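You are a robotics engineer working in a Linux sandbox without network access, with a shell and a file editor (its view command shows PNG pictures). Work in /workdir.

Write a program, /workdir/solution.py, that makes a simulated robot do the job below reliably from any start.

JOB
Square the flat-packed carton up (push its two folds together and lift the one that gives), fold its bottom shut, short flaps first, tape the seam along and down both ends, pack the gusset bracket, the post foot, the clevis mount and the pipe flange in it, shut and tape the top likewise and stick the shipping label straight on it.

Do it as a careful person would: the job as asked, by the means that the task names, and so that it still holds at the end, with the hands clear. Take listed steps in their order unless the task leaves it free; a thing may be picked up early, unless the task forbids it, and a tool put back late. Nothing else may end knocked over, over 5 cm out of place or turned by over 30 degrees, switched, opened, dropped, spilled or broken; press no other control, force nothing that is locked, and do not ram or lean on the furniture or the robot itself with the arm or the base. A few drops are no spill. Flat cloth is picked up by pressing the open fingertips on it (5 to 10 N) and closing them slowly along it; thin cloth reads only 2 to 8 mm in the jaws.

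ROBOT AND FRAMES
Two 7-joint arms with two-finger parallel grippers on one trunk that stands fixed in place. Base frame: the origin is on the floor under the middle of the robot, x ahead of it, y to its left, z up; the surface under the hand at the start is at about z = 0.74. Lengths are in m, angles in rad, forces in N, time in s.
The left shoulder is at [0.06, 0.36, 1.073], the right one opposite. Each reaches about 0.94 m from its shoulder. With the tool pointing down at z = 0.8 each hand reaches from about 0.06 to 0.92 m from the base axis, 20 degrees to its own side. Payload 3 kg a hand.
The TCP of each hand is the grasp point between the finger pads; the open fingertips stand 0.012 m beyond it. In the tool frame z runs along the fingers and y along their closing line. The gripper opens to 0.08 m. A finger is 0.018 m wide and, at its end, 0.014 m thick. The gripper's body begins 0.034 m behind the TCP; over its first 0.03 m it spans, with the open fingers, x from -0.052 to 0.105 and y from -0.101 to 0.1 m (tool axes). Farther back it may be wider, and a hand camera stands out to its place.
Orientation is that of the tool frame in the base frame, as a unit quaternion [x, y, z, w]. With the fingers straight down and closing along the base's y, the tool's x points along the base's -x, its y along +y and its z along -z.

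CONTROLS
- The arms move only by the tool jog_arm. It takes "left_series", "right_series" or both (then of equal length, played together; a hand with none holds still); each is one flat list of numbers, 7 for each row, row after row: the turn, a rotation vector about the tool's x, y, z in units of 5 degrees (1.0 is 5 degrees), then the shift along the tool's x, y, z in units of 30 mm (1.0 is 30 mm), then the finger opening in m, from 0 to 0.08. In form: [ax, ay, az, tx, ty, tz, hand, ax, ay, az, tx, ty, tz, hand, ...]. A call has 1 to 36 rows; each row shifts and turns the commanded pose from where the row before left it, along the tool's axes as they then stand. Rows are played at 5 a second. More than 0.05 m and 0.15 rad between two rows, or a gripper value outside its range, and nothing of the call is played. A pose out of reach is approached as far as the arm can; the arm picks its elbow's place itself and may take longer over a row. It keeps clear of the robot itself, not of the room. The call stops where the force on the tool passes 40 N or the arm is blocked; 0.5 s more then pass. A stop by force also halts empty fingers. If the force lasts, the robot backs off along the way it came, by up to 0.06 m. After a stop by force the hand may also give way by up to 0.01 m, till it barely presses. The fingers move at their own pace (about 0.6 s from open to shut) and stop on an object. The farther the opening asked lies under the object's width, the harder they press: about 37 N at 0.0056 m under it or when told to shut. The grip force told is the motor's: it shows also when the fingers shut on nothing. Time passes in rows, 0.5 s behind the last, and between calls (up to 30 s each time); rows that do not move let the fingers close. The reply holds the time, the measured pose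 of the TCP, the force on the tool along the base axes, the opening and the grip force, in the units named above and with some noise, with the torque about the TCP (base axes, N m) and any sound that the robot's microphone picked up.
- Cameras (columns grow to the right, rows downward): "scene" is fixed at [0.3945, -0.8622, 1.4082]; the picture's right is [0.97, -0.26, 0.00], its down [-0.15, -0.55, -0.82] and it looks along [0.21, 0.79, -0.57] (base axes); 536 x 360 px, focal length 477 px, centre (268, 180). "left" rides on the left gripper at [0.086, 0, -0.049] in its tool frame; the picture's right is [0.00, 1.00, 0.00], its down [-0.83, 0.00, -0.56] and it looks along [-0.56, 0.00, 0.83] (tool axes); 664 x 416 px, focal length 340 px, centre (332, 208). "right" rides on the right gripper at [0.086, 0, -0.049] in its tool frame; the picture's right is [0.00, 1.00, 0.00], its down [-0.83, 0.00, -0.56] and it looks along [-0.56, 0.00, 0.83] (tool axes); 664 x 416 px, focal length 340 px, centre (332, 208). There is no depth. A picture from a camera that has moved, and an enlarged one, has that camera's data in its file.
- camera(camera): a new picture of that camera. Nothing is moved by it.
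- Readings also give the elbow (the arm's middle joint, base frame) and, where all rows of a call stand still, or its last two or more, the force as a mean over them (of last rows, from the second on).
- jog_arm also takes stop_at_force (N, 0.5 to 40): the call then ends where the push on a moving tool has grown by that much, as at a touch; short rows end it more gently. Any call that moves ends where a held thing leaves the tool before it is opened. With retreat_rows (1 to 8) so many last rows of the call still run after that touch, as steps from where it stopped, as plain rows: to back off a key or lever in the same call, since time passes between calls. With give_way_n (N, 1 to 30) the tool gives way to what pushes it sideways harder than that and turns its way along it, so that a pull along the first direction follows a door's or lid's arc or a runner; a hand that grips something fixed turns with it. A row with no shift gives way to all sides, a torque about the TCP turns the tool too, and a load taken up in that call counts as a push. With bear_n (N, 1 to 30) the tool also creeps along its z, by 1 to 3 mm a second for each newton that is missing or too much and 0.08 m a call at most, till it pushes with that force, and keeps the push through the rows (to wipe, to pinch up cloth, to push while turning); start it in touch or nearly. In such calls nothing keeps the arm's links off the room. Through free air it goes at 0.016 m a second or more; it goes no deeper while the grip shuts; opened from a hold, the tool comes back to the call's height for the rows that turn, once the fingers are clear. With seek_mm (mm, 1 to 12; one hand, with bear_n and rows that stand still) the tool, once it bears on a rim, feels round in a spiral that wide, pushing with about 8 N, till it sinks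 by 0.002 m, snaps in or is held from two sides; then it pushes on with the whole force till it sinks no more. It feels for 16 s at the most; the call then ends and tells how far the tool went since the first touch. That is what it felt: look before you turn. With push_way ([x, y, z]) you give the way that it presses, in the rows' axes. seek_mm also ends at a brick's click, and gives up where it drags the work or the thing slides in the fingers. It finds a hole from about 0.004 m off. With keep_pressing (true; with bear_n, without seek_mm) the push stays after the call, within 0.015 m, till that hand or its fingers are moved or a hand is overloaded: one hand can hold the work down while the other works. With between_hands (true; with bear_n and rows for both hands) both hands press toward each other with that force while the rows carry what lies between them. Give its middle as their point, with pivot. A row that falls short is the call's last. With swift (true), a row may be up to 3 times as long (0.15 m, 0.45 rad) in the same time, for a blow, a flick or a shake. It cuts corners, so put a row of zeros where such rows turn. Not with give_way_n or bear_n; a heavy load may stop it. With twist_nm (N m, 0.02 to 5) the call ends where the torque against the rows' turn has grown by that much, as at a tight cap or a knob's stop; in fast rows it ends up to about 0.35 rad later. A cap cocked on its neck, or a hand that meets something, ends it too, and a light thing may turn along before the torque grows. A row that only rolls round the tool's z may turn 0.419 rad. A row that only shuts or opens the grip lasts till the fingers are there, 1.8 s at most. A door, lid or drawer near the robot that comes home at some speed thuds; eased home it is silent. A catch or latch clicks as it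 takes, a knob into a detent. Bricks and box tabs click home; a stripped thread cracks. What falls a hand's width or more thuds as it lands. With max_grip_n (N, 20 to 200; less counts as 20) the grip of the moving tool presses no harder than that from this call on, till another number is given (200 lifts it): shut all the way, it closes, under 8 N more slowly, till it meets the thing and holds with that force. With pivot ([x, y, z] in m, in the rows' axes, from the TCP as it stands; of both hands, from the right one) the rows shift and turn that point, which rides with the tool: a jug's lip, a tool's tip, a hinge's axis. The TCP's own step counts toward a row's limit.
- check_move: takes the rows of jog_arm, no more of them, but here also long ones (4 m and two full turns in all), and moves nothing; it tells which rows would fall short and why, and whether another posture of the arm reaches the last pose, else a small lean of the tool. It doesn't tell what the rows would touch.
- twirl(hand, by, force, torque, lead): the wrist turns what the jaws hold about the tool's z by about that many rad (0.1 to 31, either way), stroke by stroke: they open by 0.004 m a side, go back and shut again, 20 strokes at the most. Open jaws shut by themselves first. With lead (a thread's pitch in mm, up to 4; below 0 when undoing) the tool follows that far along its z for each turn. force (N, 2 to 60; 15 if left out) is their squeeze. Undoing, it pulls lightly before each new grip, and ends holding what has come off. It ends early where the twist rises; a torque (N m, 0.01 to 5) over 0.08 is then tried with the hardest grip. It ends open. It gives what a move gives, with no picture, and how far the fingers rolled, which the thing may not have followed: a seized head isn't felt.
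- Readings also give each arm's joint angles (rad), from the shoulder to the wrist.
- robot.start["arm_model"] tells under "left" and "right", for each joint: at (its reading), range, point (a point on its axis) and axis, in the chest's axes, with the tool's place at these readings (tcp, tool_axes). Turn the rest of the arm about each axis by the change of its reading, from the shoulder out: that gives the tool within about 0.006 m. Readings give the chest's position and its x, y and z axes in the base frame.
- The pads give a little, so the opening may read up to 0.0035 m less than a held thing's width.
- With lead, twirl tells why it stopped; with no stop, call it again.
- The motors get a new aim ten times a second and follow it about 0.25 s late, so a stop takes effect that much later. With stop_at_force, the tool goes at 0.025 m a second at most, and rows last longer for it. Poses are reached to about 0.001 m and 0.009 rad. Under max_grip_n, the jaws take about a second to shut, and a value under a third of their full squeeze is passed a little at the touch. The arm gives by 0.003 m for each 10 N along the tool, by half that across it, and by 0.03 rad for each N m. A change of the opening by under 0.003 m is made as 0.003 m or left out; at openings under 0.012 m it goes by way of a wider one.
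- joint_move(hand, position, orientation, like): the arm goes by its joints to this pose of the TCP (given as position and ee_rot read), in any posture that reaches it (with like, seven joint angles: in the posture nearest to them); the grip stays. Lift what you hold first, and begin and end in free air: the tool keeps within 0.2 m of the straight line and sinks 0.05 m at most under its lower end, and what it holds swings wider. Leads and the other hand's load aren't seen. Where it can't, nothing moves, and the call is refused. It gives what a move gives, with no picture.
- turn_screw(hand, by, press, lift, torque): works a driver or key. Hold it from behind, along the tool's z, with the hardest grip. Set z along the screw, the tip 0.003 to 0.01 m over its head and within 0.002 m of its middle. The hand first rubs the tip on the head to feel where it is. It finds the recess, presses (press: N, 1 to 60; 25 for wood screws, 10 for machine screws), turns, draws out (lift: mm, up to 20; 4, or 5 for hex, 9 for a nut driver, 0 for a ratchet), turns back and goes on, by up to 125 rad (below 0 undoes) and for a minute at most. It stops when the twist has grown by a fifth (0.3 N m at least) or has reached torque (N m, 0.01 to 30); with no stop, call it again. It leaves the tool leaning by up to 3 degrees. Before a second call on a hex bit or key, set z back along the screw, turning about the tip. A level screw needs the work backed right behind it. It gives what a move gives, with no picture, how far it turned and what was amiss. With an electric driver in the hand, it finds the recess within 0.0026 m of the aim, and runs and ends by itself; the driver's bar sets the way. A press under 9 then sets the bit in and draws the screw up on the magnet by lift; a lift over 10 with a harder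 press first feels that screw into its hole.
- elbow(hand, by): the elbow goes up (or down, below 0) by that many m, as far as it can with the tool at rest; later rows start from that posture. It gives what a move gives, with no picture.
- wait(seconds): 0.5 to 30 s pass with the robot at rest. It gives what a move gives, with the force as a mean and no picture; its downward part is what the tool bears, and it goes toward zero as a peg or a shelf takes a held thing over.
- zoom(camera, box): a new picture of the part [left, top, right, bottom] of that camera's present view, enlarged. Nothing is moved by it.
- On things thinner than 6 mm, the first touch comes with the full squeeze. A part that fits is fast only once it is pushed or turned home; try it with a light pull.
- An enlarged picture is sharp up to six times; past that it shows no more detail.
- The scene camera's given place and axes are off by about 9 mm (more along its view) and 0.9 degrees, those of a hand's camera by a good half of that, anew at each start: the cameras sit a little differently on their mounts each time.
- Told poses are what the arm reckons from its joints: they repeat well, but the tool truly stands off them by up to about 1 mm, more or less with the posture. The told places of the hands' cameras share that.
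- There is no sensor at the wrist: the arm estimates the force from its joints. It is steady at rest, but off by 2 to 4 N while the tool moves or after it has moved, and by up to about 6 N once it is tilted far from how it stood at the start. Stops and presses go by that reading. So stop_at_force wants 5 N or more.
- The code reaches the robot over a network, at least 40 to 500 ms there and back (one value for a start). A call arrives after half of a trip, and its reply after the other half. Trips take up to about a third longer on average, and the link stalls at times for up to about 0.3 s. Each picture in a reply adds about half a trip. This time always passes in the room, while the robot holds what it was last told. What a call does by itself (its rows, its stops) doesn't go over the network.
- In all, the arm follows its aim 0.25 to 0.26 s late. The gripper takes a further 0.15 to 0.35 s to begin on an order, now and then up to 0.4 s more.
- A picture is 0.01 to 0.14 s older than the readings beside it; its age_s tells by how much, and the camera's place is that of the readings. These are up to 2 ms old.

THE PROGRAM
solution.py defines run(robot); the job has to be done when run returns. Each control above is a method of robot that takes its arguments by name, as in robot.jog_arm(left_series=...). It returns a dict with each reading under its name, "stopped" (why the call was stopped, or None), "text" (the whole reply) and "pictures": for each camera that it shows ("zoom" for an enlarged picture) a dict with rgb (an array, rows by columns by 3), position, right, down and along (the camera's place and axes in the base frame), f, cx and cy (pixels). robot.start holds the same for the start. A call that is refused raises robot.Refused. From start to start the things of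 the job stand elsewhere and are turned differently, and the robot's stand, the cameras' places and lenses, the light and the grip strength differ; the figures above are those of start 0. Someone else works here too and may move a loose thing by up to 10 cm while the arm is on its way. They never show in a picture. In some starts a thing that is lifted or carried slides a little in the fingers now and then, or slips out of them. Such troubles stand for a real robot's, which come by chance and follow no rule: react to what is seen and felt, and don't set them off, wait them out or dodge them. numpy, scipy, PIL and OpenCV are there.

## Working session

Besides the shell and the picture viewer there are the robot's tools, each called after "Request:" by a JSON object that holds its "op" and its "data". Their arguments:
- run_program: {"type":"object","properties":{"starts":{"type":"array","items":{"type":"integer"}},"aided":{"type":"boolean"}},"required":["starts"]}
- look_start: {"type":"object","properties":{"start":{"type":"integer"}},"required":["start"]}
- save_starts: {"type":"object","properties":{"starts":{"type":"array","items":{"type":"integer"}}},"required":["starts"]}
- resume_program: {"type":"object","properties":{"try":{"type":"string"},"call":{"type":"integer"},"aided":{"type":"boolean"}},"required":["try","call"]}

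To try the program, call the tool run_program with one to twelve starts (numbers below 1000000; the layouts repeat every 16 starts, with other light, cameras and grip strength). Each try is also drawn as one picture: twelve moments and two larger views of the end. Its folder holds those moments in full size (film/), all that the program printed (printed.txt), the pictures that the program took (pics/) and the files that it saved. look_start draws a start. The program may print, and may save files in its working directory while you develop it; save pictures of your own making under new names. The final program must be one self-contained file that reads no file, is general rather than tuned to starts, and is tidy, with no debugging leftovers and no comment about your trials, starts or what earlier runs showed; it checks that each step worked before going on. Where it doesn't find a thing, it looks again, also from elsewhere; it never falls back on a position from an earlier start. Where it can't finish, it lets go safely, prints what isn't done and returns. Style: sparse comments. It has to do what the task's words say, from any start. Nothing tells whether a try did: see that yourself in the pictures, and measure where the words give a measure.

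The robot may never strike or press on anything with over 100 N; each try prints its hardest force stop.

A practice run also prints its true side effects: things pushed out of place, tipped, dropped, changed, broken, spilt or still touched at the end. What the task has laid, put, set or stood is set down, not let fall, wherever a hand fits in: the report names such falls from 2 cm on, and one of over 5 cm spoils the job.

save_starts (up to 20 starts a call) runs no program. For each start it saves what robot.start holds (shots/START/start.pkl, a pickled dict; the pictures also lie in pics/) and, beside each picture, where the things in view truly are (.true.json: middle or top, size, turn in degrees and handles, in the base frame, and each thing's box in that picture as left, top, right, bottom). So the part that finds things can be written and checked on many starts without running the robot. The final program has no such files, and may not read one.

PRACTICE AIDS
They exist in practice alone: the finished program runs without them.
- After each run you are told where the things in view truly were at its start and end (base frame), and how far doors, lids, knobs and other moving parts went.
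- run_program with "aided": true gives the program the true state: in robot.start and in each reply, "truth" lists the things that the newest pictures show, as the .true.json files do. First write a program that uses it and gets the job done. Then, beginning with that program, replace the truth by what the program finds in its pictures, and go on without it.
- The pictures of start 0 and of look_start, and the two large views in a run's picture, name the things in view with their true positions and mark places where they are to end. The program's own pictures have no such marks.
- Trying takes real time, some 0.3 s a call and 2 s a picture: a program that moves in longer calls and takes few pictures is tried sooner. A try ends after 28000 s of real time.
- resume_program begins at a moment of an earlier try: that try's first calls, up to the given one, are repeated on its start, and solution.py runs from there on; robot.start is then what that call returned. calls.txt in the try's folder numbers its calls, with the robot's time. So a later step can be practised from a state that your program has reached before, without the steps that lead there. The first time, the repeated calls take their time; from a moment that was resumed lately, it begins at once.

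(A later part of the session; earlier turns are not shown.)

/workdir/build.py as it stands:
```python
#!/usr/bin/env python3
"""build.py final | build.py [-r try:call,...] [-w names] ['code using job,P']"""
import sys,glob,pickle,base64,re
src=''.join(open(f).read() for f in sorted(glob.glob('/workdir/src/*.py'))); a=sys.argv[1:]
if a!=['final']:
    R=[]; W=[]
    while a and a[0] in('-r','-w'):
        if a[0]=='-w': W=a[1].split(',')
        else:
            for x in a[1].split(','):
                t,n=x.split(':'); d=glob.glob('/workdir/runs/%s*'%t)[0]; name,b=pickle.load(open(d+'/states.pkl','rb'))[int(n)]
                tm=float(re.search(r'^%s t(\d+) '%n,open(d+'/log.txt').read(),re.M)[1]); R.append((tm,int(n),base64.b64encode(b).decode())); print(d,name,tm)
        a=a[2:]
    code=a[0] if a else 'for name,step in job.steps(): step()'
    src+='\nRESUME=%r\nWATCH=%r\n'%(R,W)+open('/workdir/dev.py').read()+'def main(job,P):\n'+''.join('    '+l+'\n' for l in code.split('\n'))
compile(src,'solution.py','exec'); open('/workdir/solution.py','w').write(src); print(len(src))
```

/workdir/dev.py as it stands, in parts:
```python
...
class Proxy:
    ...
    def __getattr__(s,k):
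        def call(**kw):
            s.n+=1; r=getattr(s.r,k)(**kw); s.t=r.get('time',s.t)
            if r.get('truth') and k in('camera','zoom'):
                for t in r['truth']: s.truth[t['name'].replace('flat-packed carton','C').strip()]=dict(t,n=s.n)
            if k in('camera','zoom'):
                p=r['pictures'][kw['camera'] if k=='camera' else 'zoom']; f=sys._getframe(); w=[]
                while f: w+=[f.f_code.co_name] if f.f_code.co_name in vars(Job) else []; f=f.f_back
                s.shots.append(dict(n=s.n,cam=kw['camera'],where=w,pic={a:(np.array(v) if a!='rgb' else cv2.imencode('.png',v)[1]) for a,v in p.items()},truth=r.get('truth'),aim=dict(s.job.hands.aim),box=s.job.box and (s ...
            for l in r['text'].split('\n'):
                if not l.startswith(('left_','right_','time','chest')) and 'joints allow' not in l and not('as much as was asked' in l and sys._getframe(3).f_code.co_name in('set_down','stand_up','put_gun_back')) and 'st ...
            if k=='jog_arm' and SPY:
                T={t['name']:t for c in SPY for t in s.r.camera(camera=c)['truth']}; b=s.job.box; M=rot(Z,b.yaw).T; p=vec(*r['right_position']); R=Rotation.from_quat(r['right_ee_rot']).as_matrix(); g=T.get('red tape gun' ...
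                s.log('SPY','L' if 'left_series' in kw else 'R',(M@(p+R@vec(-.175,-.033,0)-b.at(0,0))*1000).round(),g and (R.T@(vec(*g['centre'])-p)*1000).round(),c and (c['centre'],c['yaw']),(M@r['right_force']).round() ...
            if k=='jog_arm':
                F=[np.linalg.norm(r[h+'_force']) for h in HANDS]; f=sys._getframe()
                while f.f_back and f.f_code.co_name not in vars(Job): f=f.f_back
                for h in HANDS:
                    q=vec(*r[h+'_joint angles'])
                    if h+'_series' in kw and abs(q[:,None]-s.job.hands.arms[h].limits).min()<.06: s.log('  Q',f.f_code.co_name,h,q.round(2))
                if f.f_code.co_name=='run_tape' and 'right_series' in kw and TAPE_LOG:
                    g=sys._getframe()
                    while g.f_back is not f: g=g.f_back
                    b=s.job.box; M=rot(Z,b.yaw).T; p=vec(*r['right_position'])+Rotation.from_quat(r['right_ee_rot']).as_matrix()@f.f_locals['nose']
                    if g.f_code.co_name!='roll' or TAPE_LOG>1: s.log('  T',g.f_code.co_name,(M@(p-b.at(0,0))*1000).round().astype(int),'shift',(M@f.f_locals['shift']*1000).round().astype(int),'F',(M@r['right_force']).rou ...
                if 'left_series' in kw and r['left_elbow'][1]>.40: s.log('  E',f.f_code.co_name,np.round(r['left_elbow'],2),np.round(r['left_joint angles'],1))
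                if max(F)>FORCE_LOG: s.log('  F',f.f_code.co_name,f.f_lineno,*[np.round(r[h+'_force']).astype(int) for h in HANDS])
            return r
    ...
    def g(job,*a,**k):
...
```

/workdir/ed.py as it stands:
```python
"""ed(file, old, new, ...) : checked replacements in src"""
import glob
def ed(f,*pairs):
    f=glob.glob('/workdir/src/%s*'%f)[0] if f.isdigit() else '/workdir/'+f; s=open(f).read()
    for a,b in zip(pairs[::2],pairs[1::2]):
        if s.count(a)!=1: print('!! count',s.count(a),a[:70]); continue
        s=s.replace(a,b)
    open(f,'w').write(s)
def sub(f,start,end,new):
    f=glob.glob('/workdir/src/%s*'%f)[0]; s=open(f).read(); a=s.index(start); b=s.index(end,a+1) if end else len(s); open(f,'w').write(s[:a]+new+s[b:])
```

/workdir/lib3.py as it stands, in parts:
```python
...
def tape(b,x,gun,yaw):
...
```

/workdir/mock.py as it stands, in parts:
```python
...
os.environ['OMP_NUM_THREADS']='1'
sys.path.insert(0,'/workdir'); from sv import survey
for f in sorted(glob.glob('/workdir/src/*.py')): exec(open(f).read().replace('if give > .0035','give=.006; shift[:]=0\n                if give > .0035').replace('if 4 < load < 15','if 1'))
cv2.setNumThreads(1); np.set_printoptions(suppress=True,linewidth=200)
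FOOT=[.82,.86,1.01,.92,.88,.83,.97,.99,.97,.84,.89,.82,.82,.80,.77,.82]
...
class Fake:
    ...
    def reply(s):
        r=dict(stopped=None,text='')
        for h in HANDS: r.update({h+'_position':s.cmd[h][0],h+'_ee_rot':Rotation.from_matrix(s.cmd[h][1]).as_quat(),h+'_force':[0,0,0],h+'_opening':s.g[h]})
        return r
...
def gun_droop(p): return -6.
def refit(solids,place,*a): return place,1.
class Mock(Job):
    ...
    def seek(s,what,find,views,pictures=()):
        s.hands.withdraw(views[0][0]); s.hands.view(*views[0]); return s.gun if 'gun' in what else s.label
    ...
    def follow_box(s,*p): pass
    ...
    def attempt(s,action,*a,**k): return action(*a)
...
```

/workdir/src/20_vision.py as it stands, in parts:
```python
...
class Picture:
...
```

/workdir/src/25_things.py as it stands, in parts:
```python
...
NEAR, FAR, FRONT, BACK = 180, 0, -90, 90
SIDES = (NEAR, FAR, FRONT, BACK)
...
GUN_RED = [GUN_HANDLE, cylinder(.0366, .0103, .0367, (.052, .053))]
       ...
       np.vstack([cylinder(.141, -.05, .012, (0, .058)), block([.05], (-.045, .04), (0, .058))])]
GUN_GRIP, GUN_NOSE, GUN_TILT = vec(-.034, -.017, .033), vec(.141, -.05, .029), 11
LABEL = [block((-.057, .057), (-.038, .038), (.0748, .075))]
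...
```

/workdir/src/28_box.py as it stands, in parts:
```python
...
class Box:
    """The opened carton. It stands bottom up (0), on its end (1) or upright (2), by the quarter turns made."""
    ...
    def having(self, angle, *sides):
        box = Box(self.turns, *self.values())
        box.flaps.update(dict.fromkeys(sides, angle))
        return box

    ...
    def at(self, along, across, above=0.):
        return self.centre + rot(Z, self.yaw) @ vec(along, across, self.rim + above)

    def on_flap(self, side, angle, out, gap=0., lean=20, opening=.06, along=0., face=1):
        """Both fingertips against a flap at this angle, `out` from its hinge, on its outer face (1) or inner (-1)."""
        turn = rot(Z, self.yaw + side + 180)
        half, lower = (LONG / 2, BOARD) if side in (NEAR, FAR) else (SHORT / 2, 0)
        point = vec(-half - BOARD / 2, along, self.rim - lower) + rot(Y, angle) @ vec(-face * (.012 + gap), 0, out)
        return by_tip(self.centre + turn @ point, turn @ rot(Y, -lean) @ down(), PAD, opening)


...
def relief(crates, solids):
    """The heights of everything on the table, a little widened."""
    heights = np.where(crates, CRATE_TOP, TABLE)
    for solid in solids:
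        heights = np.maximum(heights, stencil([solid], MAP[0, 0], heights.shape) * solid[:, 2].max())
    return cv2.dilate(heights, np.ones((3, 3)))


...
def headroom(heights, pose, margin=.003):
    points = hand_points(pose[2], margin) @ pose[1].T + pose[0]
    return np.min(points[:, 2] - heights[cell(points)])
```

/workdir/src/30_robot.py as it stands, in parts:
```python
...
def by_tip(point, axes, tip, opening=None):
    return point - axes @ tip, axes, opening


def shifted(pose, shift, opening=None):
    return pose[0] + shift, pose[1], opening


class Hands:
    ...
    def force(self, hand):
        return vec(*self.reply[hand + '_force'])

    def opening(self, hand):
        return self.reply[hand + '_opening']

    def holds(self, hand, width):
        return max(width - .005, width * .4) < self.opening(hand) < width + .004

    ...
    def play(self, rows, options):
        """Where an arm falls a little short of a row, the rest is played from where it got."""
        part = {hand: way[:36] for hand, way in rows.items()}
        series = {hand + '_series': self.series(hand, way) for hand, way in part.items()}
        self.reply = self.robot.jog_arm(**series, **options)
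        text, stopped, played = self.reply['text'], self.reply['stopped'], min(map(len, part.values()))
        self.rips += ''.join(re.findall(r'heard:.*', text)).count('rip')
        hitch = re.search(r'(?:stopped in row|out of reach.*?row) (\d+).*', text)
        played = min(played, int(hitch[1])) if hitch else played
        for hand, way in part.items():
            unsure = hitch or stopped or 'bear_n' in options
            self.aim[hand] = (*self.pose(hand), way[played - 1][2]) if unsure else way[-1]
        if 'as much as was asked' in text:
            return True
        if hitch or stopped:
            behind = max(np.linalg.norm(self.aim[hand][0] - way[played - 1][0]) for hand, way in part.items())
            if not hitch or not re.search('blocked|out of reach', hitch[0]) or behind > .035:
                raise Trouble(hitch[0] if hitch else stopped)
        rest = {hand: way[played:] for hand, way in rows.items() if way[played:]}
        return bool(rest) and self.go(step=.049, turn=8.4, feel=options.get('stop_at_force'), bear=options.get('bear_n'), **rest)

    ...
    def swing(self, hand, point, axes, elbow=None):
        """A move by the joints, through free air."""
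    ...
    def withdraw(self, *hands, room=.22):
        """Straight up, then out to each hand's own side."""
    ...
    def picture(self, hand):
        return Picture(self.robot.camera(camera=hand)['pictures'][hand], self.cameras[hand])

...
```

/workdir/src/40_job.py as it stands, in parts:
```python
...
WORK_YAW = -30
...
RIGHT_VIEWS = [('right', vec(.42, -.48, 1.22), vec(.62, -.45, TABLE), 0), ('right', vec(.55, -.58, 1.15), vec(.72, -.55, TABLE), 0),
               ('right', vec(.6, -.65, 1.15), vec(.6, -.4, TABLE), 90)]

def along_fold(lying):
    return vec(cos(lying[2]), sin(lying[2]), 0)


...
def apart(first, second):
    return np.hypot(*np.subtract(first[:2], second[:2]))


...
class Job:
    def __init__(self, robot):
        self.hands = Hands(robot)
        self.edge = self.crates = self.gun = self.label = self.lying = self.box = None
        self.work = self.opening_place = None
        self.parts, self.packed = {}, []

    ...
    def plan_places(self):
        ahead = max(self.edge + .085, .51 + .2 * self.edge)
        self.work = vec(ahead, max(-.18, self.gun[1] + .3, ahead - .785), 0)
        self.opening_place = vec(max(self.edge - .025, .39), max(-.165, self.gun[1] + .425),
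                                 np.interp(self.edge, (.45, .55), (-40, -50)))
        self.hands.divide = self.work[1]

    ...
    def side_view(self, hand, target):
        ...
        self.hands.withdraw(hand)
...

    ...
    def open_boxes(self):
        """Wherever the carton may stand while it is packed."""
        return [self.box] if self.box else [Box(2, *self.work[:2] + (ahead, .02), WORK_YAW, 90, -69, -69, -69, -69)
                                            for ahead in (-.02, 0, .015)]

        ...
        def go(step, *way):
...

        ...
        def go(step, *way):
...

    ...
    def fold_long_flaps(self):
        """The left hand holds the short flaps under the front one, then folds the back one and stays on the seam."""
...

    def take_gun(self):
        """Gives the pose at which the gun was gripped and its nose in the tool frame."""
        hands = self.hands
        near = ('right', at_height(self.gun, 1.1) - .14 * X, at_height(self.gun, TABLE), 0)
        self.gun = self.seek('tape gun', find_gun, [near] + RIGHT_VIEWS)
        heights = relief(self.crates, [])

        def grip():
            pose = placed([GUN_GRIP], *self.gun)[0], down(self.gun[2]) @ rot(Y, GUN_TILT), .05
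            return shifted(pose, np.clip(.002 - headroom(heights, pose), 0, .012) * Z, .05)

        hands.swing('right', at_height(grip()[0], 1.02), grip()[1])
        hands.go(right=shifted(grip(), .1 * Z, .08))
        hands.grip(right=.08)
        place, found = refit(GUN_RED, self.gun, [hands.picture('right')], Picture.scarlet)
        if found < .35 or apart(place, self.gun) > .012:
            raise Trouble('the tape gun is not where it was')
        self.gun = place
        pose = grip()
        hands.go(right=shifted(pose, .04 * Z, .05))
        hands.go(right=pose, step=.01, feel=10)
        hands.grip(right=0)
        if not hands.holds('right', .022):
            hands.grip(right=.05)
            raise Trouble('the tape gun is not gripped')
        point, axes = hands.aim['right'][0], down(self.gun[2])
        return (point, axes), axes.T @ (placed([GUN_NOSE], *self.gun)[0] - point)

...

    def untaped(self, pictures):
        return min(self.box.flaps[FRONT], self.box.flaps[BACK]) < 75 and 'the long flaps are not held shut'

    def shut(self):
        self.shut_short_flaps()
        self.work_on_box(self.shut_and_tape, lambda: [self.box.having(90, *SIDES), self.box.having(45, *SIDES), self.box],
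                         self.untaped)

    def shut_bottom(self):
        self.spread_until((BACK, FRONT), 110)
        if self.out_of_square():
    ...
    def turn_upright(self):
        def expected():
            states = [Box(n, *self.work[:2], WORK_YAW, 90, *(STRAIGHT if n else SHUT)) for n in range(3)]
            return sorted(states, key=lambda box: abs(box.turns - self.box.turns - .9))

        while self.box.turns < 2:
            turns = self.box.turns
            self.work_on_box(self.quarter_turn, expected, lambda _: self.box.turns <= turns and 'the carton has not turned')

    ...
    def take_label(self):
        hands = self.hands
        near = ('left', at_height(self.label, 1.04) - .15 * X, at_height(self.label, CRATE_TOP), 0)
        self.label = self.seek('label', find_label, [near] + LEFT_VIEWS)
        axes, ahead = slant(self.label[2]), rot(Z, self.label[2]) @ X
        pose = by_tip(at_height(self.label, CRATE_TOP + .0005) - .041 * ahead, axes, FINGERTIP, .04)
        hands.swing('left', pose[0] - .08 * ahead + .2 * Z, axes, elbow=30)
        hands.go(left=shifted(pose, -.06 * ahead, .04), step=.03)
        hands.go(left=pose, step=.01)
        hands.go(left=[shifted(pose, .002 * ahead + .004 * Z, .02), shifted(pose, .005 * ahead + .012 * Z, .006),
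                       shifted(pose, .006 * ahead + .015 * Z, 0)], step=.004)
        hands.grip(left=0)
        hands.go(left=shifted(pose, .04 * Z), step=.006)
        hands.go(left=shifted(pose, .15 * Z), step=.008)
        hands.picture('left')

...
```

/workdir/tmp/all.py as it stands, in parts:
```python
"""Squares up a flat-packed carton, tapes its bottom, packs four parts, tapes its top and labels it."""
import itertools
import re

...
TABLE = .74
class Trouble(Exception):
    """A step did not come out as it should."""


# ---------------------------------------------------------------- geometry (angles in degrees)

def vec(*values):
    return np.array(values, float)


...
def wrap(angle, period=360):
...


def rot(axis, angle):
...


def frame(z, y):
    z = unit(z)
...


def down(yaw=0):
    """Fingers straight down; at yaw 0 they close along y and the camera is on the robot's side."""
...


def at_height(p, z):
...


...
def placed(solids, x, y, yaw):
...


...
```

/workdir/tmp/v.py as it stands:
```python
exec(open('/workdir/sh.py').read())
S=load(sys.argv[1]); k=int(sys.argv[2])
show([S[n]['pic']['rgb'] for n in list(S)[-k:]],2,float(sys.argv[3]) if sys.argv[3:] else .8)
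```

```bash
cd /workdir && cat > tmp/e.py <<'E'
import sys; sys.path.insert(0,'/workdir')
from ed import *
ed('25',"GUN_GRIP, GUN_NOSE, GUN_TILT = vec(-.034, -.017, .033), vec(.141, -.05, .029), 11",
"GUN_GRIP, GUN_ROLLER, GUN_TILT, HANDLE = vec(-.034, -.017, .033), vec(.141, -.05, .029), 11, .022")
sub('40',"    def take_gun(self):","    def untaped",'''    def look_for_gun(self):
        near = ('right', at_height(self.gun, 1.1) - .14 * X, at_height(self.gun, TABLE), 0)
        self.gun = self.seek('tape gun', find_gun, [near] + RIGHT_VIEWS + [WORK_VIEW])

    def gun_grip(self, place):
        pose = placed([GUN_GRIP], *place)[0], down(place[2]) @ rot(Y, GUN_TILT), .05
        return shifted(pose, np.clip(.002 - headroom(relief(self.crates, []), pose), 0, .012) * Z, .05)

    def take_gun(self):
        """Gives the roller's place in the frame of a tool that stands square to the gun."""
        hands = self.hands
        self.look_for_gun()
        pose = self.gun_grip(self.gun)
        hands.swing('right', at_height(pose[0], 1.02), pose[1])
        hands.go(right=[shifted(pose, .1 * Z, .08)] * 3)
        place, found = refit(GUN_RED, self.gun, [hands.picture('right')], Picture.scarlet)
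        if found < .35 or apart(place, self.gun) > .012:
            raise Trouble('the tape gun is not where it was')
        self.gun, pose = place, self.gun_grip(place)
        hands.go(right=shifted(pose, .04 * Z, .05))
        hands.go(right=pose, step=.01, feel=10)
        hands.grip(right=0)
        if not hands.holds('right', HANDLE):
            hands.grip(right=.05)
            raise Trouble('the tape gun is not gripped')
        if self.gun_rest is None:
            self.gun_rest = place
        return down(place[2]).T @ (placed([GUN_ROLLER], *place)[0] - hands.aim['right'][0])

    def raise_gun(self, roller):
        """Brings the gun roller down over the carton's far end and gives its droop in the fingers."""
        hands, box = self.hands, self.box
        hands.go(right=(hands.aim['right'][0] + .22 * Z,), step=.03)
        hands.go(right=[(box.at(.11, 0, .07), rot(Z, box.yaw) @ frame(Y, X))] * 3, tip=roller, turn=6)
        droop = gun_droop(hands.picture('right'))
        if not hands.holds('right', HANDLE) or droop is None or not -24 < droop < 14:
            raise Trouble('the tape gun has slipped')
        return droop

    def run_tape(self, roller, droop):
        """Up the far wall, along the seam and down the near wall, where tilting the gun cuts the tape."""
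        hands, box = self.hands, self.box
        ahead, shift, roller = rot(Z, box.yaw) @ X, np.zeros(3), rot(Y, droop) @ roller
        grip, width = hands.reply['right_finger_force'], hands.opening('right')

        def roll(step, *way):
            hands.go(right=[(box.at(along, 0, above) + shift, rot(Z, box.yaw) @ rot(Y, -lean) @ frame(Y, X) @ rot(Y, -droop))
                            for along, above, lean in way], tip=roller, step=step, turn=4 if step < .02 else 6)

        def press_on_wall(along, above, lean):
            """Until the arm gives way, or the gun prises the fingers apart, by some millimetres at the roller."""
            inward = -np.sign(along) * ahead
            for _ in range(6):
                roll(.003, (along, above, lean))
                give = (by_tip(*hands.aim['right'][:2], -roller)[0] - by_tip(*hands.pose('right'), -roller)[0]) @ inward
                give += (hands.opening('right') - width) / .016 * abs(hands.aim['right'][1][2] @ roller)
                shift[:] += inward * (.005 - give)
                if give > .003:
                    return
            raise Trouble('the roller does not meet the wall')

        def press_on_top(unloaded):
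            for _ in range(6):
                roll(.002, (.099, .015, 8))
                load = hands.force('right')[2] - unloaded
                if 4 < load < 15:
                    return
                shift[2] += np.clip((load - 9) / 3500, -.002, .004)
            raise Trouble('the roller does not meet the top')

        def on_back_flap(gap):
            return shifted(box.on_flap(BACK, 90, .024, gap, lean=40), at_height(shift, 0), .08)

        lean, rips = np.interp(grip, (20, 28), (-54, -28)), hands.rips    # a weak grip needs a short lever
        roll(.02, (.135, .025, -12), (.134, -.041, lean))
        unloaded = hands.force('right')[2]
        try:
            press_on_wall(.118, -.041, lean)
            roll(.004, (.118, .019, lean))
            if hands.rips == rips:
                raise Trouble('the tape has not taken')
            roll(.003, (.114, .02, -10), (.104, .02, 8))
            press_on_top(unloaded)
            roll(.004, (.045, .015, 8))
            hands.go(left=[(box.at(-.08, 0, .04),), (box.at(-.09, .1, .06),), (box.at(-.05, .12, .06), on_back_flap(0)[1]),
                           on_back_flap(.02)], step=.03)
            hands.go(left=on_back_flap(-.002), step=.004)
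            roll(.006, (-.096, .016, 15))
            shift[2] = 0
            roll(.003, (-.109, .019, 25), (-.123, .016, 40), (-.129, .006, 52), (-.127, -.006, 56), (-.122, -.008, 58))
            press_on_wall(-.116, -.01, 58)
            roll(.004, (-.116, -.042, 58))
            roll(.003, (-.117, -.042, 53), (-.1175, -.042, 47), (-.119, -.042, 40))
            roll(.008, (-.151, -.037, 40))
        finally:
            self.tear_off(roller)

    def tear_off(self, roller):
        """Takes the gun up and away while the left hand still holds the carton."""
        hands, box = self.hands, self.box
        point = by_tip(*hands.pose('right'), -roller)[0]
        along = (point - box.at(0, 0)) @ rot(Z, box.yaw) @ X
        if abs(along) > .1:
            point = point + rot(Z, box.yaw) @ X * np.sign(along) * max(0, .14 - abs(along))
        hands.go(right=[(point,), (at_height(point, box.rim + .04), rot(Z, box.yaw) @ rot(Y, np.sign(along) * 15) @ frame(Y, X)),
                        (box.at(along, -.04, .11),)], tip=roller, step=.025, turn=6)

    def put_gun_back(self, roller):
        hands = self.hands
        point, axes = self.gun_grip(self.gun_rest)[0], down(self.gun_rest[2])
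        hands.go(left=(hands.aim['left'][0] - .06 * hands.aim['left'][1][:, 2],), step=.02)
        hands.withdraw('left')
        if hands.holds('right', HANDLE):
            hands.go(right=(self.box.at(.08, -.15, .1), rot(Z, self.box.yaw) @ frame(Y, X)), tip=roller)
            hands.go(right=(point + .3 * Z, axes), turn=6)
            hands.go(right=(point + .08 * Z,), step=.03)
            droop = gun_droop(hands.picture('right'))
            hands.go(right=(point + .005 * Z, axes @ rot(Y, -np.clip(10 if droop is None else droop, -GUN_TILT, 10))), step=.01, feel=8)
            hands.go(right=(point - .005 * Z,), step=.003, feel=6)
            self.gun, self.gun_rest = self.gun_rest, None
        hands.grip(right=.05)
        hands.go(right=(hands.aim['right'][0] - .1 * hands.aim['right'][1][:, 2],))

    def shut_and_tape(self):
        self.fold_long_flaps()
        self.box = self.box.having(90, *SIDES)
        self.follow_box(self.side_view('right', self.box.at(0, 0, -.05)))
        roller = self.attempt(self.take_gun)
        try:
            self.run_tape(roller, self.raise_gun(roller))
        finally:
            self.put_gun_back(roller)

''')
ed('40',"self.edge = self.crates = self.gun = self.label","self.edge = self.crates = self.gun = self.gun_rest = self.label",
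"""

def along_fold""","""WORK_VIEW = 'right', vec(.42, -.3, 1.25), vec(.6, -.2, TABLE), 0


def along_fold""",
"ahead = max(self.edge + .085, .51 + .2 * self.edge)","ahead = max(self.edge + .085, .605)",
"""        return [self.box] if self.box else [Box(2, *self.work[:2] + (ahead, .02), WORK_YAW, 90, -69, -69, -69, -69)
                                            for ahead in (-.02, 0, .015)]""",
"""        return [self.box] if self.box else [Box(2, *self.packing_place[:2] + (ahead, .02), WORK_YAW, 90, -69, -69, -69, -69)
                                            for ahead in (-.02, 0, .015)]""",
"self.work = self.opening_place = None","self.work = self.opening_place = self.packing_place = None",
"        self.opening_place = vec(max(","        self.packing_place = vec(max(self.edge + .085, .565), self.work[1], 0)\n        self.opening_place = vec(max(",
"""        while self.box.turns < 2:
""","""        self.work = self.packing_place
        while self.box.turns < 2:
""",
"""        hands.go(left=[shifted(pose, .002 * ahead + .004 * Z, .02), shifted(pose, .005 * ahead + .012 * Z, .006),
                       shifted(pose, .006 * ahead + .015 * Z, 0)], step=.004)
        hands.grip(left=0)
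""","""        for forward, up, opening in ((.002, .004, .02), (.005, .012, .006), (.006, .015, 0), (.006, .015, 0)):
            with contextlib.suppress(Slip):    # the label comes and goes at the pads till they are shut
                hands.go(left=shifted(pose, forward * ahead + up * Z, opening), step=.004)
""")
ed('10',"import itertools\n","import contextlib\nimport itertools\n","""    \"\"\"A step did not come out as it should.\"\"\"
""","""    \"\"\"A step did not come out as it should.\"\"\"


class Slip(Trouble):
    \"\"\"What a hand held has left its fingers.\"\"\"
""")
ed('30',"""        if hitch or stopped:
""","""        if 'left the tool' in text:
            raise Slip('what was held has left the fingers')
        if hitch or stopped:
""")
ed('dev.py',"f.f_locals['nose']","f.f_locals['roller']","M@r['left_force']).round().astype(int))","M@r['left_force']).round().astype(int),'open %.1f'%(r['right_opening']*1000))")
ed('mock.py',".replace('if give > .0035','give=.006; shift[:]=0\\n                if give > .0035')",".replace('if give > .003:','shift[:]=0\\n                if 1:').replace('if hands.rips == rips','if 0')",
"h+'_opening':s.g[h]}","h+'_opening':s.g[h],h+'_finger_force':float(os.environ.get('GRIP',21))}")
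E
python3 tmp/e.py; grep -n "take_gun\|put_gun\|nose" mock.py | cut -c1-260
```

```text
83:    def take_gun(s):
84:        r=s.hands.robot; r.near_gun=True; x=Job.take_gun(s); p,R=r.cmd['right']; r.gun=(np.vstack(placed(GUN,*s.gun))-p)@R; return x
85:    def put_gun_back(s,*a): Job.put_gun_back(s,*a); s.hands.robot.gun=None; s.hands.robot.near_gun=False
```

```bash
cd /workdir && cat > tmp/e.py <<'E'
import sys; sys.path.insert(0,'/workdir')
from ed import *
sub('40',"    def tear_off(self","    def shut_and_tape",'''    def tear_off(self, roller):
        """Takes the gun up and away while the left hand still holds the carton."""
        hands, box = self.hands, self.box
        along, _, above = rot(Z, box.yaw).T @ (by_tip(*hands.pose('right'), -roller)[0] - box.at(0, 0))
        along = np.sign(along) * max(abs(along), .14) if above < .008 else along
        upright = rot(Z, box.yaw) @ rot(Y, -15 * (along < 0)) @ frame(Y, X)
        hands.go(right=[(box.at(along, 0, above),), (box.at(along, 0, .04), upright), (box.at(min(along, .1), -.06, .12),)],
                 tip=roller, step=.025, turn=6)

    def put_gun_back(self, roller):
        hands = self.hands
        hands.go(left=(hands.aim['left'][0] - .06 * hands.aim['left'][1][:, 2],), step=.02)
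        hands.withdraw('left')
        if hands.holds('right', HANDLE):
            hands.go(right=(self.box.at(.08, -.15, .1), rot(Z, self.box.yaw) @ frame(Y, X)), tip=roller)
            self.lay_gun()

    def lay_gun(self):
        hands = self.hands
        point, axes = self.gun_grip(self.gun_rest)[0], down(self.gun_rest[2])
        hands.go(right=(point + .3 * Z, axes), turn=6)
        hands.go(right=(point + .08 * Z,), step=.03)
        droop = gun_droop(hands.picture('right'))
        hands.go(right=(point + .02 * Z, axes @ rot(Y, -np.clip(10 if droop is None else droop, -GUN_TILT, 10))), step=.015)
        hands.go(right=(point - .005 * Z,), step=.004, feel=6)
        hands.grip(right=.05)
        hands.go(right=(point + .15 * Z,))
        self.gun, self.gun_rest = self.gun_rest, None

    def fetch_gun(self):
        """Brings a gun that has slipped from the fingers back to its place."""
        self.look_for_gun()
        if apart(self.gun, self.gun_rest) > .02 or abs(wrap(self.gun[2] - self.gun_rest[2])) > 12:
            self.take_gun()
            self.hands.go(right=(self.hands.aim['right'][0] + .25 * Z,), step=.03)
            self.lay_gun()
        self.gun_rest = None

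''')
ed('40',"""                         self.untaped)
""","""                         self.untaped)
        if self.gun_rest is not None:
            self.attempt(self.fetch_gun)
""")
ed('dev.py',"'set_down','stand_up','put_gun_back'","'set_down','stand_up','lay_gun'")
E
python3 tmp/e.py; timeout 550 python3 mock.py 2 12 14 15 2>&1 | cut -c1-700
```

```text
2 t947 work[ 0.63 -0.15] moved post(0.64 0.14)>(0.64 0.14) clev(0.77 0.07)>(0.77 0.08) guss(0.66 0.04)>(0.59 0.21)
   run_tape0 arms 38, fold_short_flaps2 r-miss -4, run_tape2 arms 38
12 t902 work[ 0.56 -0.14] moved guss(0.54 0.11)>(0.53 0.15)
   run_tape0 arms 38, take_part2 l-feeder 1, run_tape2 arms 38
14 t929 work[ 0.56 -0.18] moved guss(0.39 0.06)>(0.40 0.09) clev(0.52 0.04)>(0.48 0.09)
   run_tape0 r-poster -12, run_tape0 arms 38, take_part2 l-feeder 1, fold_short_flaps2 r-poster 9, run_tape2 r-poster -24, run_tape2 arms 38
15 t929 work[ 0.56 -0.18] moved clev(0.57 0.08)>(0.55 0.09) guss(0.49 0.03)>(0.48 0.22)
   take_part l-feeder 2, run_tape0 arms 38, run_tape2 arms 38
```

```bash
cd /workdir && python3 - <<'E'
from ed import *
ed('40',"roll(.02, (.135, .025, -12), (.134, -.041, lean))","roll(.02, (.135, .025, -12), (.133, -.041, -28), (.129, -.041, lean))")
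E
./build.py -r 058_start15:214 "job.gun_rest=job.gun; nose=(GUN_ROLLER-GUN_GRIP)*(-1,1,-1)
try: job.run_tape(nose,-.5)
finally: job.put_gun_back(nose)
job.look_at_box(job.box); h=job.hands; b=job.box
h.view('right',b.at(.26,-.1,.14),b.at(.1,0,-.02),110); h.withdraw(); h.view('left',b.at(-.24,.1,.14),b.at(-.1,0,-.02),-50)"
```

```text
/workdir/runs/058_start15 run_tape 375.0
89156
```

Request:
{"op": "resume_program", "data": {"try": "058_start15", "call": 214}}

```text
start 15: the program ran to its end; ended at 456 s after 41 calls; force stops 0; side effects: none; picture: runs/065_start15/film.png
truly, at the start (base frame, m): flat-packed carton middle [0.596, -0.159, 0.742], turned -114.0 degrees; gusset bracket middle [0.486, 0.034, 0.759], turned 119.0 degrees; flat-packed carton inside top [0.556, -0.141, 0.818], turned -114.0 degrees; post foot middle [0.481, 0.147, 0.759], turned 0.0 degrees; clevis mount middle [0.57, 0.084, 0.759], turned -72.0 degrees; pipe flange middle [0.592, 0.173, 0.758], turned 0.0 degrees; shipping label middle [0.697, 0.101, 0.815], turned -81.0 degrees; flat-packed carton back wall middle [0.534, -0.296, 0.751], turned to 178.0 degrees (shut 90.0, open 0.0); flat-packed carton back bottom flap middle [0.453, -0.259, 0.751], turned to 0.0 degrees (shut 90.0, open 0.0); flat-packed carton right wall middle [0.522, -0.323, 0.744], turned to 2.0 degrees (shut 90.0, open 0.0); flat-packed carton right bottom flap middle [0.445, -0.288, 0.744], turned to -0.0 degrees (shut 90.0, open 0.0); flat-packed carton back top flap middle [0.615, -0.333, 0.751], turned to 0.0 degrees (shut 90.0, open 0.0); small crate middle [0.66, 0.38, 0.777], turned 1.0 degrees; flat-packed carton right top flap middle [0.599, -0.358, 0.744], turned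 to -0.0 degrees (shut 90.0, open 0.0); flat-packed carton front bottom flap middle [0.516, -0.122, 0.742], turned to 0.0 degrees (shut 90.0, open 0.0); flat-packed carton left wall middle [0.609, -0.132, 0.748], turned to 2.0 degrees (shut 90.0, open 0.0)
truly, at the end (base frame, m): flat-packed carton middle [0.556, -0.248, 0.866], turned -30.0 degrees; gusset bracket middle [0.441, 0.225, 0.759], turned 180.0 degrees; flat-packed carton inside top [0.595, -0.182, 0.911], turned -30.0 degrees; clevis mount middle [0.522, 0.225, 0.759], turned 0.0 degrees; pipe flange middle [0.592, 0.173, 0.758], turned 0.0 degrees; shipping label middle [0.697, 0.101, 0.815], turned -81.0 degrees; flat-packed carton right bottom flap middle [0.658, -0.217, 0.913], turned to 89.9 degrees (shut 90.0, open 0.0); flat-packed carton left bottom flap middle [0.538, -0.15, 0.913], turned to 89.9 degrees (shut 90.0, open 0.0); flat-packed carton right wall middle [0.69, -0.238, 0.866], turned to 87.4 degrees (shut 90.0, open 0.0); flat-packed carton left wall middle [0.506, -0.129, 0.866], turned to 87.4 degrees (shut 90.0, open 0.0); flat-packed carton back bottom flap middle [0.621, -0.152, 0.917], turned to 90.2 degrees (shut 90.0, open 0.0); flat-packed carton front bottom flap middle [0.576, -0.215, 0.917], turned to 90.2 degrees (shut 90.0, open 0.0); flat-packed carton back wall middle [0.64, -0.119, 0.866], turned to 92.6 degrees (shut 90.0, open 0.0); red tape gun middle [0.623, -0.492, 0.769], turned -7.0 degrees; flat-packed carton right top flap middle [0.69, -0.237, 0.782], turned to 0.7 degrees (shut 90.0, open 0.0); flat-packed carton left top flap middle [0.505, -0.129, 0.782], turned to -1.1 degrees (shut 90.0, open 0.0)
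truly, parts that move: flat-packed carton back wall turns from 90 (shut) to 0 (open) degrees: 178 at the start, 92.6 to 178 on the way, 92.6 at the end; flat-packed carton back bottom flap turns from 90 (shut) to 0 (open) degrees: 0 at the start, 0 to 90.3 on the way, 90.2 at the end; flat-packed carton right wall turns from 90 (shut) to 0 (open) degrees: 2 at the start, 2 to 87.4 on the way, 87.4 at the end; flat-packed carton right bottom flap turns from 90 (shut) to 0 (open) degrees: -0 at the start, -0 to 90 on the way, 89.9 at the end; flat-packed carton back top flap turns from 90 (shut) to 0 (open) degrees: 0 at the start, 0 to 0.9 on the way, 0.9 at the end; flat-packed carton right top flap turns from 90 (shut) to 0 (open) degrees: -0 at the start, -0 to 0.7 on the way, 0.7 at the end; flat-packed carton front bottom flap turns from 90 (shut) to 0 (open) degrees: 0 at the start, 0 to 90.3 on the way, 90.2 at the end; flat-packed carton left wall turns from 90 (shut) to 0 (open) degrees: 2 at the start, 2 to 87.4 on the way, 87.4 at the end
```

```bash
cd /workdir && grep -E " T |heard|!!|STOP|Err|look_at|  [QF] " runs/065*/log.txt | cut -c1-150; python3 tmp/v.py '065*' 4 .8
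```

```text
216 t379   > heard: rip
216 t379   T press_on_wall [122   0 -45] shift [0 0 0] F [ 8 -1 -7] [-2 -1 10] open 22.4
217 t383   > heard: rip
219 t388   > heard: rip
219 t388   T press_on_top [101   0  17] shift [1 0 0] F [ 5 -1  0] [-1 -1  9] open 22.0
220 t391   > heard: rip, rip
223 t403   > heard: rip, rip, rip, rip
225 t409   T press_on_wall [-117    0  -12] shift [1 0 0] F [ 0 -1 -7] [0 2 7] open 22.1
229 t417   > heard: snap
247 t446 look_at_box 0 [ 0.5972 -0.1841] [-31  90  90  90  85  87] [0.7] | 
```

View /workdir/tmp/a.png

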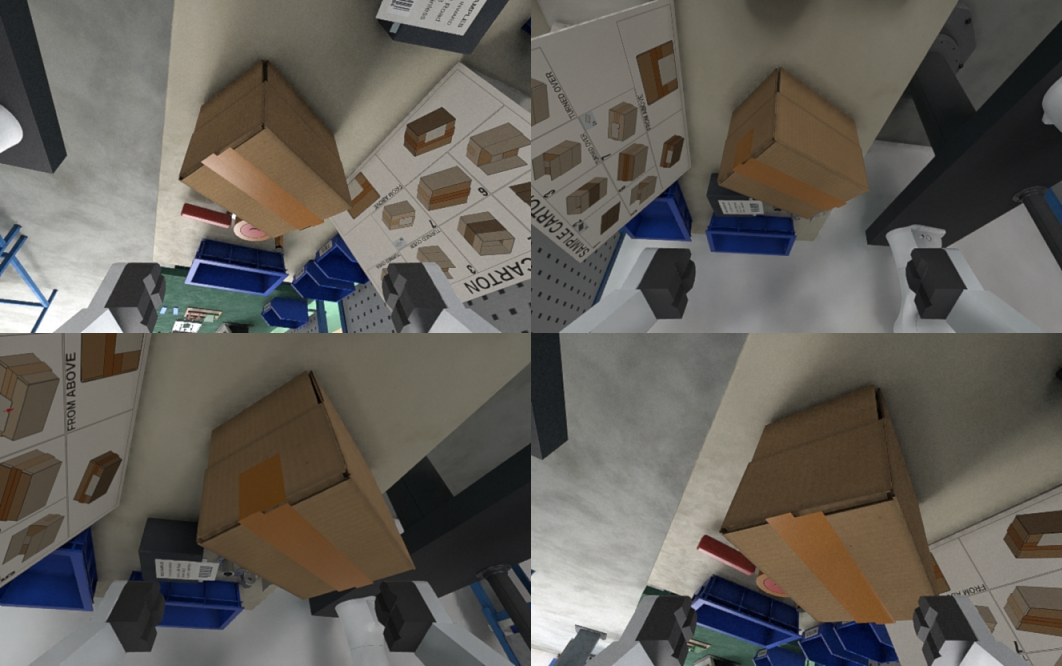

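```bash
cd /workdir && python3 - <<'E'
from ed import *
ed('40',"def press_on_wall(along, above, lean):","def press_on_wall(along, above, lean, depth):",
"""                shift[:] += inward * (.005 - give)
                if give > .003:""","""                shift[:] += inward * (depth - give)
                if give > .6 * depth:""",
"""        lean, rips = np.interp(grip, (20, 28), (-54, -28)), hands.rips    # a weak grip needs a short lever
        roll(.02, (.135, .025, -12), (.133, -.041, -28), (.129, -.041, lean))
        unloaded = hands.force('right')[2]
""","""        far, near = np.interp(grip, (20, 28), (-54, -28)), np.interp(grip, (20, 26), (66, 58))    # a weak grip needs a short lever
        roll(.02, (.135, .025, -12), (.133, -.041, -28), (.129, -.041, far))
        unloaded, rips = hands.force('right')[2], hands.rips
""","""            press_on_wall(.118, -.041, lean)
            roll(.004, (.118, .019, lean))""","""            press_on_wall(.118, -.041, far, .0055)
            roll(.004, (.118, .019, far))""",
"""(-.127, -.006, 56), (-.122, -.008, 58))
            press_on_wall(-.116, -.01, 58)
            roll(.004, (-.116, -.042, 58))
            roll(.003, (-.117, -.042, 53), (-.1175, -.042, 47), (-.119, -.042, 40))""","""(-.127, -.004, 56), (-.122, -.005, near))
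            press_on_wall(-.114, -.006, near, .0075)
            roll(.004, (-.114, -.04, near))
            roll(.003, (-.115, -.041, 53), (-.116, -.042, 47), (-.118, -.042, 40))""",
"max(self.edge + .085, .565)","max(self.edge + .085, .495 + .2 * self.edge)")
ed('mock.py',"if give > .003:","if give > .6 * depth:")
E
./build.py -r 058_start15:214 "job.gun_rest=job.gun; nose=(GUN_ROLLER-GUN_GRIP)*(-1,1,-1); globals()['TAPE_LOG']=2
try: job.run_tape(nose,-.5)
finally: job.put_gun_back(nose)
job.look_at_box(job.box); h=job.hands; b=job.box
h.view('right',b.at(.26,-.1,.14),b.at(.1,0,-.02),110); h.withdraw(); h.view('left',b.at(-.24,.1,.14),b.at(-.1,0,-.02),-50)"
```

```text
/workdir/runs/058_start15 run_tape 375.0
89270
```

Request:
{"op": "resume_program", "data": {"try": "058_start15", "call": 214}}

```text
start 15: the program ran to its end; ended at 454 s after 41 calls; force stops 0; side effects: none; picture: runs/066_start15/film.png
truly, at the start (base frame, m): flat-packed carton middle [0.596, -0.159, 0.742], turned -114.0 degrees; gusset bracket middle [0.486, 0.034, 0.759], turned 119.0 degrees; flat-packed carton inside top [0.556, -0.141, 0.818], turned -114.0 degrees; post foot middle [0.481, 0.147, 0.759], turned 0.0 degrees; clevis mount middle [0.57, 0.084, 0.759], turned -72.0 degrees; pipe flange middle [0.592, 0.173, 0.758], turned 0.0 degrees; shipping label middle [0.697, 0.101, 0.815], turned -81.0 degrees; flat-packed carton back wall middle [0.534, -0.296, 0.751], turned to 178.0 degrees (shut 90.0, open 0.0); flat-packed carton back bottom flap middle [0.453, -0.259, 0.751], turned to 0.0 degrees (shut 90.0, open 0.0); flat-packed carton right wall middle [0.522, -0.323, 0.744], turned to 2.0 degrees (shut 90.0, open 0.0); flat-packed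 carton right bottom flap middle [0.445, -0.288, 0.744], turned to -0.0 degrees (shut 90.0, open 0.0); flat-packed carton back top flap middle [0.615, -0.333, 0.751], turned to 0.0 degrees (shut 90.0, open 0.0); small crate middle [0.66, 0.38, 0.777], turned 1.0 degrees; flat-packed carton right top flap middle [0.599, -0.358, 0.744], turned to -0.0 degrees (shut 90.0, open 0.0); flat-packed carton front bottom flap middle [0.516, -0.122, 0.742], turned to 0.0 degrees (shut 90.0, open 0.0); flat-packed carton left wall middle [0.609, -0.132, 0.748], turned to 2.0 degrees (shut 90.0, open 0.0)
truly, at the end (base frame, m): flat-packed carton middle [0.557, -0.249, 0.866], turned -30.0 degrees; gusset bracket middle [0.441, 0.225, 0.759], turned 180.0 degrees; flat-packed carton inside top [0.595, -0.182, 0.911], turned -30.0 degrees; clevis mount middle [0.522, 0.225, 0.759], turned 0.0 degrees; pipe flange middle [0.592, 0.173, 0.758], turned 0.0 degrees; shipping label middle [0.697, 0.101, 0.815], turned -81.0 degrees; flat-packed carton right bottom flap middle [0.658, -0.217, 0.913], turned to 89.9 degrees (shut 90.0, open 0.0); flat-packed carton left bottom flap middle [0.538, -0.151, 0.913], turned to 89.9 degrees (shut 90.0, open 0.0); flat-packed carton right wall middle [0.69, -0.238, 0.866], turned to 87.4 degrees (shut 90.0, open 0.0); flat-packed carton left wall middle [0.506, -0.13, 0.866], turned to 87.4 degrees (shut 90.0, open 0.0); flat-packed carton back bottom flap middle [0.62, -0.152, 0.917], turned to 90.2 degrees (shut 90.0, open 0.0); flat-packed carton front bottom flap middle [0.576, -0.216, 0.917], turned to 90.2 degrees (shut 90.0, open 0.0); flat-packed carton back wall middle [0.64, -0.119, 0.866], turned to 92.6 degrees (shut 90.0, open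 0.0); red tape gun middle [0.624, -0.493, 0.769], turned -7.0 degrees; flat-packed carton right top flap middle [0.69, -0.238, 0.782], turned to 0.7 degrees (shut 90.0, open 0.0); flat-packed carton left top flap middle [0.505, -0.13, 0.782], turned to -1.1 degrees (shut 90.0, open 0.0)
truly, parts that move: flat-packed carton back wall turns from 90 (shut) to 0 (open) degrees: 178 at the start, 92.6 to 178 on the way, 92.6 at the end; flat-packed carton back bottom flap turns from 90 (shut) to 0 (open) degrees: 0 at the start, 0 to 90.3 on the way, 90.2 at the end; flat-packed carton right wall turns from 90 (shut) to 0 (open) degrees: 2 at the start, 2 to 87.4 on the way, 87.4 at the end; flat-packed carton right bottom flap turns from 90 (shut) to 0 (open) degrees: -0 at the start, -0 to 90 on the way, 89.9 at the end; flat-packed carton back top flap turns from 90 (shut) to 0 (open) degrees: 0 at the start, 0 to 0.9 on the way, 0.9 at the end; flat-packed carton right top flap turns from 90 (shut) to 0 (open) degrees: -0 at the start, -0 to 0.7 on the way, 0.7 at the end; flat-packed carton front bottom flap turns from 90 (shut) to 0 (open) degrees: 0 at the start, 0 to 90.3 on the way, 90.2 at the end; flat-packed carton left wall turns from 90 (shut) to 0 (open) degrees: 2 at the start, 2 to 87.4 on the way, 87.4 at the end
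```

```bash
cd /workdir && grep -E " T |heard|!!|STOP|Err|look_at|  [QF] " runs/066*/log.txt | cut -c1-150; python3 tmp/v.py '066*' 2 .8
```

```text
215 t378   T roll [130   1 -42] shift [0 0 0] F [ 5 -1 -7] [-1 -1 10] open 22.0
216 t379   > heard: rip
216 t379   T press_on_wall [122   0 -45] shift [0 0 0] F [ 8 -1 -7] [-2 -1 10] open 22.4
217 t383   > heard: rip
217 t383   T roll [119   0  17] shift [1 0 0] F [ 2 -2 -9] [-1 -1 10] open 22.0
218 t386   T roll [104  -1  20] shift [1 0 0] F [ 4  0 -7] [-1 -1 10] open 22.0
219 t388   > heard: rip
219 t388   T press_on_top [101   0  17] shift [1 0 0] F [ 5 -1  0] [-1 -1  9] open 22.0
220 t391   > heard: rip, rip
220 t391   T roll [49 -1 16] shift [1 0 0] F [6 0 3] [ 0 -1  9] open 22.0
223 t403   > heard: rip, rip, rip, rip
223 t403   T roll [-94  -1  15] shift [1 0 0] F [ 5 -1 -4] [-4  2  7] open 22.0
224 t408   T roll [-121   -2   -7] shift [1 0 0] F [ 3  0 -7] [-1  1  7] open 22.0
225 t409   T press_on_wall [-115   -1   -9] shift [1 0 0] F [-1  0 -7] [1 1 7] open 22.5
226 t411   T roll [-112    0  -42] shift [3 0 0] F [ 0  0 -5] [1 1 7] open 23.0
227 t413   T roll [-113   -1  -43] shift [3 0 0] F [ 2  0 -8] [1 2 7] open 22.8
228 t414   T roll [-147   -1  -38] shift [3 0 0] F [ 5 -1 -8] [0 2 8] open 22.8
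229 t417   > heard: snap
247 t446 look_at_box 0 [ 0.5972 -0.1849] [-31  89  90  90  86  87] [0.71] | 
```

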